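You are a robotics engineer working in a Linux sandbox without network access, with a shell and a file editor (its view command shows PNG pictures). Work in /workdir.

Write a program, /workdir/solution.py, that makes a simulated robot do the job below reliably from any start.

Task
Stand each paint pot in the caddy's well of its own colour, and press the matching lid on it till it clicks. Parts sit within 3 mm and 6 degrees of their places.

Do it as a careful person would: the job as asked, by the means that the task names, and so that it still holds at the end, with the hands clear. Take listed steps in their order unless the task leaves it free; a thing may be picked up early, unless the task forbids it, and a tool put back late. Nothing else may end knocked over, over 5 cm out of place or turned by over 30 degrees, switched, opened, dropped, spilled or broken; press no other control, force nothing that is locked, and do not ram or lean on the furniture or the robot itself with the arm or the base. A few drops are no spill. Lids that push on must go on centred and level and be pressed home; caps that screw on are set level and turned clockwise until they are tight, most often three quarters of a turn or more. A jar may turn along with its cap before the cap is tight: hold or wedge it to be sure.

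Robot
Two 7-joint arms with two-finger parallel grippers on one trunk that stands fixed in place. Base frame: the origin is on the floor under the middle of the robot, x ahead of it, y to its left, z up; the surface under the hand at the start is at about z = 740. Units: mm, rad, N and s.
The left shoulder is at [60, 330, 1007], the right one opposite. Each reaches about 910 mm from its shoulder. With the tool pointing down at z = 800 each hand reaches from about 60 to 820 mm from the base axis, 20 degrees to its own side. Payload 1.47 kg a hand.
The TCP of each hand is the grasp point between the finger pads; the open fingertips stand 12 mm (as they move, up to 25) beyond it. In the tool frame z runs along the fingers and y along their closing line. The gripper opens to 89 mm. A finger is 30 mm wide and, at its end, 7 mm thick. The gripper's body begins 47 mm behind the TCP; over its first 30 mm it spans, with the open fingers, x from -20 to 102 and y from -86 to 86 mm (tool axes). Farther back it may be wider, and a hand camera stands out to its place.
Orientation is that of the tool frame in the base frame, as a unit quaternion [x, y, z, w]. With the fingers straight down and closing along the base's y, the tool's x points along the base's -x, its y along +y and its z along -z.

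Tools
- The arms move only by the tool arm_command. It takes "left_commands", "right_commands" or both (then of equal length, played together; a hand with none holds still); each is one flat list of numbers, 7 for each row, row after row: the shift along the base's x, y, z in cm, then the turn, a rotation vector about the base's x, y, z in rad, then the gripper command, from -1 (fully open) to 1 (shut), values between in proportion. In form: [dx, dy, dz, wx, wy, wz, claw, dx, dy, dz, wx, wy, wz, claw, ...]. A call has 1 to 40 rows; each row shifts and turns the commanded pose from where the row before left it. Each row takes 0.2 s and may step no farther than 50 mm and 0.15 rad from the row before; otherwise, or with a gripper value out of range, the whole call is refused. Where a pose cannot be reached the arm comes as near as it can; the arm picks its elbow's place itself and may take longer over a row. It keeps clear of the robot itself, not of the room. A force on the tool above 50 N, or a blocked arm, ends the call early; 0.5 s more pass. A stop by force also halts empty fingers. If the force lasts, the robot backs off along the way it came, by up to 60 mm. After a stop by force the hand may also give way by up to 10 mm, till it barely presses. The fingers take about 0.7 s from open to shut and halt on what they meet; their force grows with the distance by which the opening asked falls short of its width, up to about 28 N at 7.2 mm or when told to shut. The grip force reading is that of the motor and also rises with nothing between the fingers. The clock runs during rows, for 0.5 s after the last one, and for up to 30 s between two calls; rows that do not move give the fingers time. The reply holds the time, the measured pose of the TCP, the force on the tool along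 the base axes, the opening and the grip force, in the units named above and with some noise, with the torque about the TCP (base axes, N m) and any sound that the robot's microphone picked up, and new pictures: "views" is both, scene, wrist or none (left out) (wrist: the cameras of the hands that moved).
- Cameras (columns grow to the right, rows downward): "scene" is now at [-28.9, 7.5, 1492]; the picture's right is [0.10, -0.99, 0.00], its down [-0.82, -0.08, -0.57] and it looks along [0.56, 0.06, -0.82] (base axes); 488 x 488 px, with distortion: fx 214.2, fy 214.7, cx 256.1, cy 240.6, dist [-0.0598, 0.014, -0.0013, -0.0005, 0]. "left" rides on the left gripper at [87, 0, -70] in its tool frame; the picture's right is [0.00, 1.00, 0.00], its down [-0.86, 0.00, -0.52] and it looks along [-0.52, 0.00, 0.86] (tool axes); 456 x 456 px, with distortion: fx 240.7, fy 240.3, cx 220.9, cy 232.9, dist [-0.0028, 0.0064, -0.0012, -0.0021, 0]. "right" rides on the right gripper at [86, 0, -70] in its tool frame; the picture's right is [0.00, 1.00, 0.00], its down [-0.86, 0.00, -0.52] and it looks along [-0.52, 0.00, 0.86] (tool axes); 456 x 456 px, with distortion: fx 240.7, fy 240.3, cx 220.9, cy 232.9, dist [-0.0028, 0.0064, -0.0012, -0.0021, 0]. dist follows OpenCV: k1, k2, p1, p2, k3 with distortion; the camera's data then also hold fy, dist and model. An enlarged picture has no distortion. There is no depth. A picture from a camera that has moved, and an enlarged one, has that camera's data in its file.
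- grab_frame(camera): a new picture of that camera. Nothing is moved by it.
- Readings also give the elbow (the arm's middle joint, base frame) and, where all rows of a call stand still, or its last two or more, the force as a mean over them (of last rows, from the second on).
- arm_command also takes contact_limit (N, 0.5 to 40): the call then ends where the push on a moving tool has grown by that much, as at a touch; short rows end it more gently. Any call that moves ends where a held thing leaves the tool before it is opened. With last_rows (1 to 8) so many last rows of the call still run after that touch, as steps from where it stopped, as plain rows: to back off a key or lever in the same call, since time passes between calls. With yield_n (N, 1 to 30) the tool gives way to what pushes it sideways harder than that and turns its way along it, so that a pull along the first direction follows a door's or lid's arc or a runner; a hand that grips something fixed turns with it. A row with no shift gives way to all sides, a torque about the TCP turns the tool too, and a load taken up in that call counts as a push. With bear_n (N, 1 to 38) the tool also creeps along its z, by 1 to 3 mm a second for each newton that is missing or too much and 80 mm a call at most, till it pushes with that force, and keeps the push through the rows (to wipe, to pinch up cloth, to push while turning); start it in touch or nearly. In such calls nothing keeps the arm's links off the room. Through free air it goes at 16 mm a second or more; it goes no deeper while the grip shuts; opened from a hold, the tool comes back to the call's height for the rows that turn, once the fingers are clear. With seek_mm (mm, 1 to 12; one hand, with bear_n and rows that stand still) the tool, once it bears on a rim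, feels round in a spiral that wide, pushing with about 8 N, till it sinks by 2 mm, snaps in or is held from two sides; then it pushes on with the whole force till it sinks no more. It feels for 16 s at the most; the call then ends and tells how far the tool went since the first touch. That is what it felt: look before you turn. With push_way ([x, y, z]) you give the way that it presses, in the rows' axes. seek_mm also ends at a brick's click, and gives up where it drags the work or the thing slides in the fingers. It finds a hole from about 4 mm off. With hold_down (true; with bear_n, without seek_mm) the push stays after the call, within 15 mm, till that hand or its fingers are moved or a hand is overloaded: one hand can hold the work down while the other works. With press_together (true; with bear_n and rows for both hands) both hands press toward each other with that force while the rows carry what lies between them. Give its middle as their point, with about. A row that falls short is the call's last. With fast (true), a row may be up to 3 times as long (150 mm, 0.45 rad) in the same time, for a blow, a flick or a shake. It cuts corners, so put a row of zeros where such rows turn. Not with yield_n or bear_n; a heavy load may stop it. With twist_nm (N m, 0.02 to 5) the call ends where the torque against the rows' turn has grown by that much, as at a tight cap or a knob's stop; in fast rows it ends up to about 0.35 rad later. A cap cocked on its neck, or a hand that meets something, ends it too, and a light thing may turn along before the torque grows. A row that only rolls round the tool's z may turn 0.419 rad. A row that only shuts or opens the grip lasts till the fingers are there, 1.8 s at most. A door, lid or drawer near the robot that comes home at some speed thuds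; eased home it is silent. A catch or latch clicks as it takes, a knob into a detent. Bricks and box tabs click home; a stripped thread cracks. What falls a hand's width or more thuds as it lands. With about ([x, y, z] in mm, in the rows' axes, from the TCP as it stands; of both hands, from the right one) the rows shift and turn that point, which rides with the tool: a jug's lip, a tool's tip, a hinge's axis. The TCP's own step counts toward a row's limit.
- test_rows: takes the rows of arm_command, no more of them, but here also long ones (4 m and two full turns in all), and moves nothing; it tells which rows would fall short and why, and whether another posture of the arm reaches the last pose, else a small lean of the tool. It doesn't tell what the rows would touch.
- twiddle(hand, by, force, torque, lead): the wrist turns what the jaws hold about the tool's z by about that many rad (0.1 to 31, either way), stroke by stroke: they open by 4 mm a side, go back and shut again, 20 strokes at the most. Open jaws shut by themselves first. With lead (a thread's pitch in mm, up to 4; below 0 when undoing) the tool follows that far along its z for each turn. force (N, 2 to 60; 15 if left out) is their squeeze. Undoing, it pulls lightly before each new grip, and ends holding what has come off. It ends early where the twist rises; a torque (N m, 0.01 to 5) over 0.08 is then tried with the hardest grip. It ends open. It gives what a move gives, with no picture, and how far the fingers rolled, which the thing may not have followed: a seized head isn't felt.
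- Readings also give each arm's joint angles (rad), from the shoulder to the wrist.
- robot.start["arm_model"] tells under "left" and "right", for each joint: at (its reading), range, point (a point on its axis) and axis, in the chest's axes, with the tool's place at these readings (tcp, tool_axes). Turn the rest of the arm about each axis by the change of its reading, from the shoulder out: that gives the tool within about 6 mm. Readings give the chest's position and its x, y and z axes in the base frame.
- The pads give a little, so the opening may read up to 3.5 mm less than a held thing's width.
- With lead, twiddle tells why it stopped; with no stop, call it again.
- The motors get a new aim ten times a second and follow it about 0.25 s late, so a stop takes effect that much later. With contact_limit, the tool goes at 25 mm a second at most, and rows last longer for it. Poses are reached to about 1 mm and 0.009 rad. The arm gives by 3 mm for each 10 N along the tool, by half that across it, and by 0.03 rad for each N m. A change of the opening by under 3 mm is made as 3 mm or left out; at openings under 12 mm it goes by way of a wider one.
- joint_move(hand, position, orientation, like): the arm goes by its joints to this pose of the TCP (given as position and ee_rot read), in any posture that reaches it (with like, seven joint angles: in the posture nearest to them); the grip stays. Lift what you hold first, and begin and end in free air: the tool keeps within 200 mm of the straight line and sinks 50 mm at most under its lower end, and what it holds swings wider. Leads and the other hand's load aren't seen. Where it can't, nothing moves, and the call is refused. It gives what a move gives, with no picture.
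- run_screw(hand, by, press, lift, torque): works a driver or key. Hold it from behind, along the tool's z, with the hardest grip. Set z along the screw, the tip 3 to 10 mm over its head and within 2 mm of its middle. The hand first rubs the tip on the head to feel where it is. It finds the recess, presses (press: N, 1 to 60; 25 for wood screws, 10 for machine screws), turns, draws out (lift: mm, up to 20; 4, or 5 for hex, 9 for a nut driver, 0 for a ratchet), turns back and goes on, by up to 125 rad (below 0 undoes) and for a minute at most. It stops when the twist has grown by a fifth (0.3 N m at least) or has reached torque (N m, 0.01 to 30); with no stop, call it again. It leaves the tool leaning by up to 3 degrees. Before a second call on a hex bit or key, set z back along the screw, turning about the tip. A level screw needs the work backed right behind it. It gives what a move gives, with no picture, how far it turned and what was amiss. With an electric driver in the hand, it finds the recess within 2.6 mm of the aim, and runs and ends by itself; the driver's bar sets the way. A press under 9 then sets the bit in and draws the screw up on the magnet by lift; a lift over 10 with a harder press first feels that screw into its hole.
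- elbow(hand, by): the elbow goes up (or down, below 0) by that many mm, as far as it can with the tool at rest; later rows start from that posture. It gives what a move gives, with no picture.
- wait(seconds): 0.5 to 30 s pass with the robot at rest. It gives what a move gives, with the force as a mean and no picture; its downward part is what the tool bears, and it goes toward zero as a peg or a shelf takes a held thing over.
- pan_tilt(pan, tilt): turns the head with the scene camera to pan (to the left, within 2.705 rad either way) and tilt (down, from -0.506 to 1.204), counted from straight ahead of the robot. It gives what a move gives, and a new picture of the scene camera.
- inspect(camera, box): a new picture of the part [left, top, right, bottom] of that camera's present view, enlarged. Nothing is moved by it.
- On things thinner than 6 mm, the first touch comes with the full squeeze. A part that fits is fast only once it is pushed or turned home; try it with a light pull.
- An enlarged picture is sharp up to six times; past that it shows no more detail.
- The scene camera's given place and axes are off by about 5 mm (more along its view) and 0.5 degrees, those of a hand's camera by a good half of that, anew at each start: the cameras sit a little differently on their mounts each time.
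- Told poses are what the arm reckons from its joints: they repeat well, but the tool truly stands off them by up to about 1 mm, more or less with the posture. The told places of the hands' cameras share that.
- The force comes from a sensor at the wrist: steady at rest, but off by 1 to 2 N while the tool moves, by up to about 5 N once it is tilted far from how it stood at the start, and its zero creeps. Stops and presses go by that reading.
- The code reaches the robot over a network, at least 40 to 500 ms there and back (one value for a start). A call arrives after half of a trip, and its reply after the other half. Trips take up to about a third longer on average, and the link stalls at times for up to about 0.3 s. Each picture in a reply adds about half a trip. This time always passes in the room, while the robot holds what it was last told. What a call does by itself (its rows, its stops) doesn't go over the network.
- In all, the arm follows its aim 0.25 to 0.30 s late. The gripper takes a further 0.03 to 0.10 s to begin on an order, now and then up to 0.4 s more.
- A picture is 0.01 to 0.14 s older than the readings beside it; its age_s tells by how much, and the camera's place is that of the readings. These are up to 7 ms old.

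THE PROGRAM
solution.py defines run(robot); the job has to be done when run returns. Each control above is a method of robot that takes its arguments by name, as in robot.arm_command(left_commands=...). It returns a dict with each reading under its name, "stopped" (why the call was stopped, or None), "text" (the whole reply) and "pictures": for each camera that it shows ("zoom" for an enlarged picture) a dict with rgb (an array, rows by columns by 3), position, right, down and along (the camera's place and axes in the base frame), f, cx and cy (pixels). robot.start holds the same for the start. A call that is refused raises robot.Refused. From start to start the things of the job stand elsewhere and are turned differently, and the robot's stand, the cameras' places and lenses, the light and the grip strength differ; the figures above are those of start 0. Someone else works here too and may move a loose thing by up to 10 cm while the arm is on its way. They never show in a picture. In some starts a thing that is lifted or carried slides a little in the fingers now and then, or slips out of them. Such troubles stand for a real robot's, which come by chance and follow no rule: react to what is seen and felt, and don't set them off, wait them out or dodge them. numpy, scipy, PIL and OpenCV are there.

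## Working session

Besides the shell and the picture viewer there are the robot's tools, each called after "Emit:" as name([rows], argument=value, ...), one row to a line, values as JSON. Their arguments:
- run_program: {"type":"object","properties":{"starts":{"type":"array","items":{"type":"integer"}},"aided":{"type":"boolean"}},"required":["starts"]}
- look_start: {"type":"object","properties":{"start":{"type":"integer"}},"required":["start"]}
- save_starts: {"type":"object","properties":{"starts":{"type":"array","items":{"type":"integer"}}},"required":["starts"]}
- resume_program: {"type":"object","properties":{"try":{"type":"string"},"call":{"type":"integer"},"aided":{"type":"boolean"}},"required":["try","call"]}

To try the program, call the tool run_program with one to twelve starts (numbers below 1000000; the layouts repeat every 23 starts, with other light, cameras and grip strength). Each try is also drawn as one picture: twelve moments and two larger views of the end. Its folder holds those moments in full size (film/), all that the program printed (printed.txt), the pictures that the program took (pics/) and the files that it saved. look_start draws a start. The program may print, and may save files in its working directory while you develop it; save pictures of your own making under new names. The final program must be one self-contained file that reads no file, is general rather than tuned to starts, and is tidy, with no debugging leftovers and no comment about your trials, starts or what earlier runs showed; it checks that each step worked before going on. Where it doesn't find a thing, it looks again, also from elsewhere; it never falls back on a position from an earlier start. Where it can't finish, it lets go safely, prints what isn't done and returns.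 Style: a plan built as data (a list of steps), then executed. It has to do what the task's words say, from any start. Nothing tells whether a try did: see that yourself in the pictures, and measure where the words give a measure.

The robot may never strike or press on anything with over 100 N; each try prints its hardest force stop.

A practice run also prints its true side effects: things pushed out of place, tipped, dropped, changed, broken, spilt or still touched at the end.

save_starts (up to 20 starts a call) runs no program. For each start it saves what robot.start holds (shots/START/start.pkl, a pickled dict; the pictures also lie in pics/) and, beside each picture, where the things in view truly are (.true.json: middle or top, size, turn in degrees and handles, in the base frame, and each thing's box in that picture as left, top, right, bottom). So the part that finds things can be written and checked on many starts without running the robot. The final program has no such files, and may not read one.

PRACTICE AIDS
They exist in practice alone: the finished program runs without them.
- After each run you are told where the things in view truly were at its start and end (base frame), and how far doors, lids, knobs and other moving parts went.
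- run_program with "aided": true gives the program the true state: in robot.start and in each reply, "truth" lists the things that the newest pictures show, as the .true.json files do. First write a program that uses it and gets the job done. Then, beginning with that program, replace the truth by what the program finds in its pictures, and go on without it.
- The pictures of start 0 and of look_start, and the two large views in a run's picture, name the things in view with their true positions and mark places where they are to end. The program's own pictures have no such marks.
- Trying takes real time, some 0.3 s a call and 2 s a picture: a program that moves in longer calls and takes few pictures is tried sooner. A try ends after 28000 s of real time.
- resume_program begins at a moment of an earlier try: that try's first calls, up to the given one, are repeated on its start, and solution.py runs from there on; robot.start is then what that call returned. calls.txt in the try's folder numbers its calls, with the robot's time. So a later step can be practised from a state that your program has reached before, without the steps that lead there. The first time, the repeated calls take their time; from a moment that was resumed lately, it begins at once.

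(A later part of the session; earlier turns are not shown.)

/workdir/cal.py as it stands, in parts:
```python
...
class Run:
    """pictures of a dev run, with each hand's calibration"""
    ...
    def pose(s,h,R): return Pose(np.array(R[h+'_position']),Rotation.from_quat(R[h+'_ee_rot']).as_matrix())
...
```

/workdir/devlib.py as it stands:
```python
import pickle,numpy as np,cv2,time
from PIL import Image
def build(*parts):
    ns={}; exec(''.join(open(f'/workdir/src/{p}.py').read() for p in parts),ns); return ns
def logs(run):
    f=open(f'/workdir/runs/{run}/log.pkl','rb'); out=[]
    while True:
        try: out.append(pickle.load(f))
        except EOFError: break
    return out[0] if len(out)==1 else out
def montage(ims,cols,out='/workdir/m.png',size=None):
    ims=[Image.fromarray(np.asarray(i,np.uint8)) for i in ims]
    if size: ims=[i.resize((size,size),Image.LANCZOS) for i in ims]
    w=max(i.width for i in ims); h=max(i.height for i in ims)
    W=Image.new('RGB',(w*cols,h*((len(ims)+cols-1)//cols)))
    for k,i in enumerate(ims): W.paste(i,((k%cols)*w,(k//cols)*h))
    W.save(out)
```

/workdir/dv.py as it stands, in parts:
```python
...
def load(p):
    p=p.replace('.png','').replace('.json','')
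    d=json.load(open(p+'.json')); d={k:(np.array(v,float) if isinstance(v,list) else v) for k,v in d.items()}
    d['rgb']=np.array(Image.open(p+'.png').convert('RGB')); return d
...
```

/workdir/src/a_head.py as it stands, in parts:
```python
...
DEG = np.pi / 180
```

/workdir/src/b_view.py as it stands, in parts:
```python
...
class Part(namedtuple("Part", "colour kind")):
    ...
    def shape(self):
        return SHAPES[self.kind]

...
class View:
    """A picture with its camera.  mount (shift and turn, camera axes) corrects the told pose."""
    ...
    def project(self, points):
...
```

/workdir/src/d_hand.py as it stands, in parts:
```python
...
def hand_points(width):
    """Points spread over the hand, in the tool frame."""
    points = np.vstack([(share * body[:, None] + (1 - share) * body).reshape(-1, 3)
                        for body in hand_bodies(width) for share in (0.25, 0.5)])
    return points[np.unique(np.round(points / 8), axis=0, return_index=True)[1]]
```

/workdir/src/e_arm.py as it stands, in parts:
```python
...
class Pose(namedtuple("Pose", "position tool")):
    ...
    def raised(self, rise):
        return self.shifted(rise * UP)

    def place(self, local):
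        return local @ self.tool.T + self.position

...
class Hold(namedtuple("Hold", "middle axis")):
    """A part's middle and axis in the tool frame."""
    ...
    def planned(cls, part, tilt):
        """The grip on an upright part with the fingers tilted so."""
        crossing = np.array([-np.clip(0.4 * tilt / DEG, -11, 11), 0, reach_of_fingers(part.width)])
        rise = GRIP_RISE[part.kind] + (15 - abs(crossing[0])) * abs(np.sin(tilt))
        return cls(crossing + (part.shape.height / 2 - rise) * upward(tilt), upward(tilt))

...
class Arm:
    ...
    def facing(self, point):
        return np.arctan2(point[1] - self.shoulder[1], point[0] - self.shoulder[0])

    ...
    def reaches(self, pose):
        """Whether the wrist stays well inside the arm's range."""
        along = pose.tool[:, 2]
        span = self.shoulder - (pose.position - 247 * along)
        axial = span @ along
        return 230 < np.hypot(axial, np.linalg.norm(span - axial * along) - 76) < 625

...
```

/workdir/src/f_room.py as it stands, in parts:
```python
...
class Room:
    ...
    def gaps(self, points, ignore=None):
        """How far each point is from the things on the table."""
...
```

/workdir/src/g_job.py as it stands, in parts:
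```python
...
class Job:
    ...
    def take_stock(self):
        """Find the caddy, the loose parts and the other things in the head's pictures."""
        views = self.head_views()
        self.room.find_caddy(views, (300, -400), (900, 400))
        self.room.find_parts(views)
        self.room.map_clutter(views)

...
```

View /workdir/m.png

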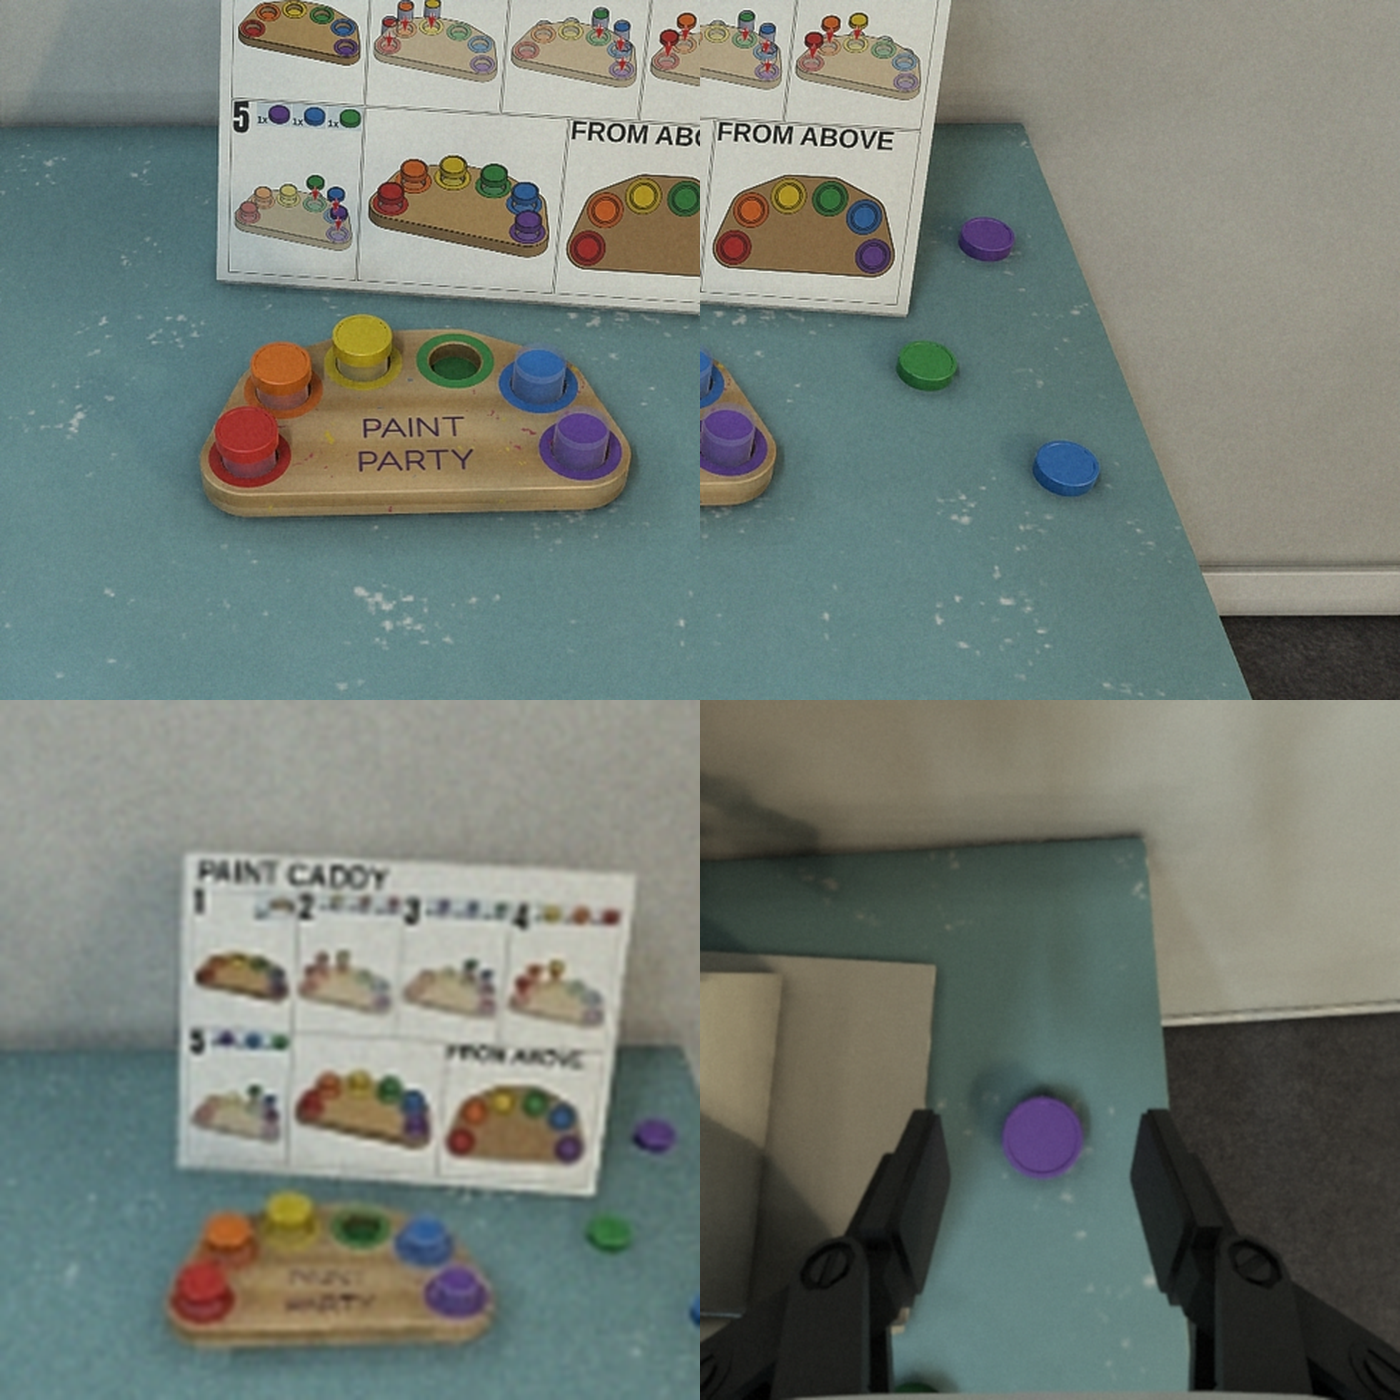

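```bash
cd /workdir && cat t13.py | head -40; cat > t17.py <<'E'
from cal import *
import pickle
R=Run('017_start19')
class Rb: pass
rb=Rb(); rb.start=pickle.load(open('shots/19/start.pkl','rb')) if os.path.exists('shots/19/start.pkl') else pickle.load(open(sorted(glob.glob('shots/*/start.pkl'))[0],'rb'))
J=Job(rb); J.head_pictures=[R.by[n][1] for n in R.by if 2<=n<=7]; J.head_shift=np.array([2.7,11,0]); J.take_stock()
part=Part('purple','lid'); m=np.array([881.9,-378,746]); arm=J.arms['right']; print(arm.shoulder)
for t in range(25,60,5):
    hold=Hold.planned(part,t*DEG); row=[]
    for sw in range(-30,61,10):
        p=hold.pose(m,arm.facing(m)+sw*DEG); pts=p.place(hand_points(59))
        row.append('%s%s%4.0f'%('R' if arm.reaches(p) else '-','R' if arm.reaches(p.raised(70)) else '-',J.room.gaps(pts,part).min()))
    print(t,' | '.join(row))
# leaflet's top right corner
v=View(R.by[594][1],(0,0)); 
for lean_ in (10,15,20,25,30):
    print(lean_,[ (v.project(np.array([797+h*np.tan(lean_*DEG),-298-.14*h*np.tan(lean_*DEG),740+h])-J.head_shift)-(200,120)).round(1).tolist() for h in (0,200,250,300)])
print(np.array([635,875-700])/5, np.array([594,1194-700])/5)
im=np.zeros(J.room.clutter[0][1].shape+(3,),np.uint8)
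for k,(top,d) in enumerate(J.room.clutter): im[d==0]=(60+20*k,255-25*k,100)
Image.fromarray(im[::-1,::-1]).resize((im.shape[1]*3,im.shape[0]*3),0).save('m.png')
E
python t17.py
```

```text
from cal import *
st=pickle.load(open('shots/0/start.pkl','rb'))
class R: start=st
J=Job(R()); J.room.caddy=Caddy(686,43,-1.5); J.room.clutter=[]
for kind,mid,ax in(('lid',(430,-76,746),(0,0,-1)),('lid',(780,-176,746),(0,0,-1)),('pot',(430,-76,759),(0,0,-1)),('pot',(430,-176,758),(1,0,0)),('pot',(430,-176,758),(-1,0,0)),('pot',(780,-176,758),(1,0,0)),('pot',(780,-176,758),(0,1,0)),('pot',(700,50,777),(0,.3,.95)),('lid',(700,50,772),(0,0,1)),('lid',(500,50,760),(0.7,0,.7))):
    p=Part('red',kind); s=Sighting(np.array(mid,float),unit(np.array(ax,float)),1); t0=time.time(); J.tried.clear()
    a,g=J.choose_turn(p,s); h=Hold(g.local(s.middle),s.axis@g.tool); c,t,H=h.landing(p)
    print(kind,mid,ax,a.side,a.angles(g)/DEG,'roll %.0f'%(np.arcsin(g.tool[2,1])/DEG),h.axis,h.middle,'overlap',h.overlap(p),'land %.1f tilt %.0f H %.0f slant %.0f'%(c,t/DEG,H,np.arccos(h.axis@upward(t))/DEG),'%.1fs'%(time.time()-t0))
[  60.1 -330.  1006.9]
25 --   0 | --   0 | --   0 | --   0 | --   0 | --   0 | --   0 | --   0 | --   0 | --   0
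30 --   0 | --   0 | --   0 | --   0 | --   0 | --   0 | --   0 | --   0 | --   0 | --   0
35 --   0 | -R   0 | RR   0 | RR   0 | RR   0 | -R   0 | --   0 | --   0 | --   0 | --   0
40 -R   0 | RR   0 | RR   0 | RR   0 | RR   0 | RR   0 | -R   0 | --   0 | --   0 | --   0
45 RR   0 | RR   0 | RR   0 | RR   0 | RR   0 | RR   0 | RR   0 | --   0 | --   0 | --   0
50 RR   0 | RR   0 | RR   0 | RR   0 | RR   0 | RR   0 | RR   0 | RR   0 | --   0 | --   0
55 RR   0 | RR   0 | RR   0 | RR   0 | RR   0 | RR   0 | RR   0 | RR   0 | --   0 | --   0
10 [[118.5, 99.0], [127.4, 60.4], [129.9, 49.2], [132.6, 37.4]]
15 [[118.5, 99.0], [127.1, 58.0], [129.5, 46.4], [132.0, 34.1]]
20 [[118.5, 99.0], [126.8, 55.7], [129.0, 43.6], [131.3, 30.9]]
25 [[118.5, 99.0], [126.4, 53.2], [128.6, 40.6], [130.7, 27.6]]
30 [[118.5, 99.0], [126.1, 50.6], [128.1, 37.6], [130.1, 24.2]]
[127.  35.] [118.8  98.8]
```

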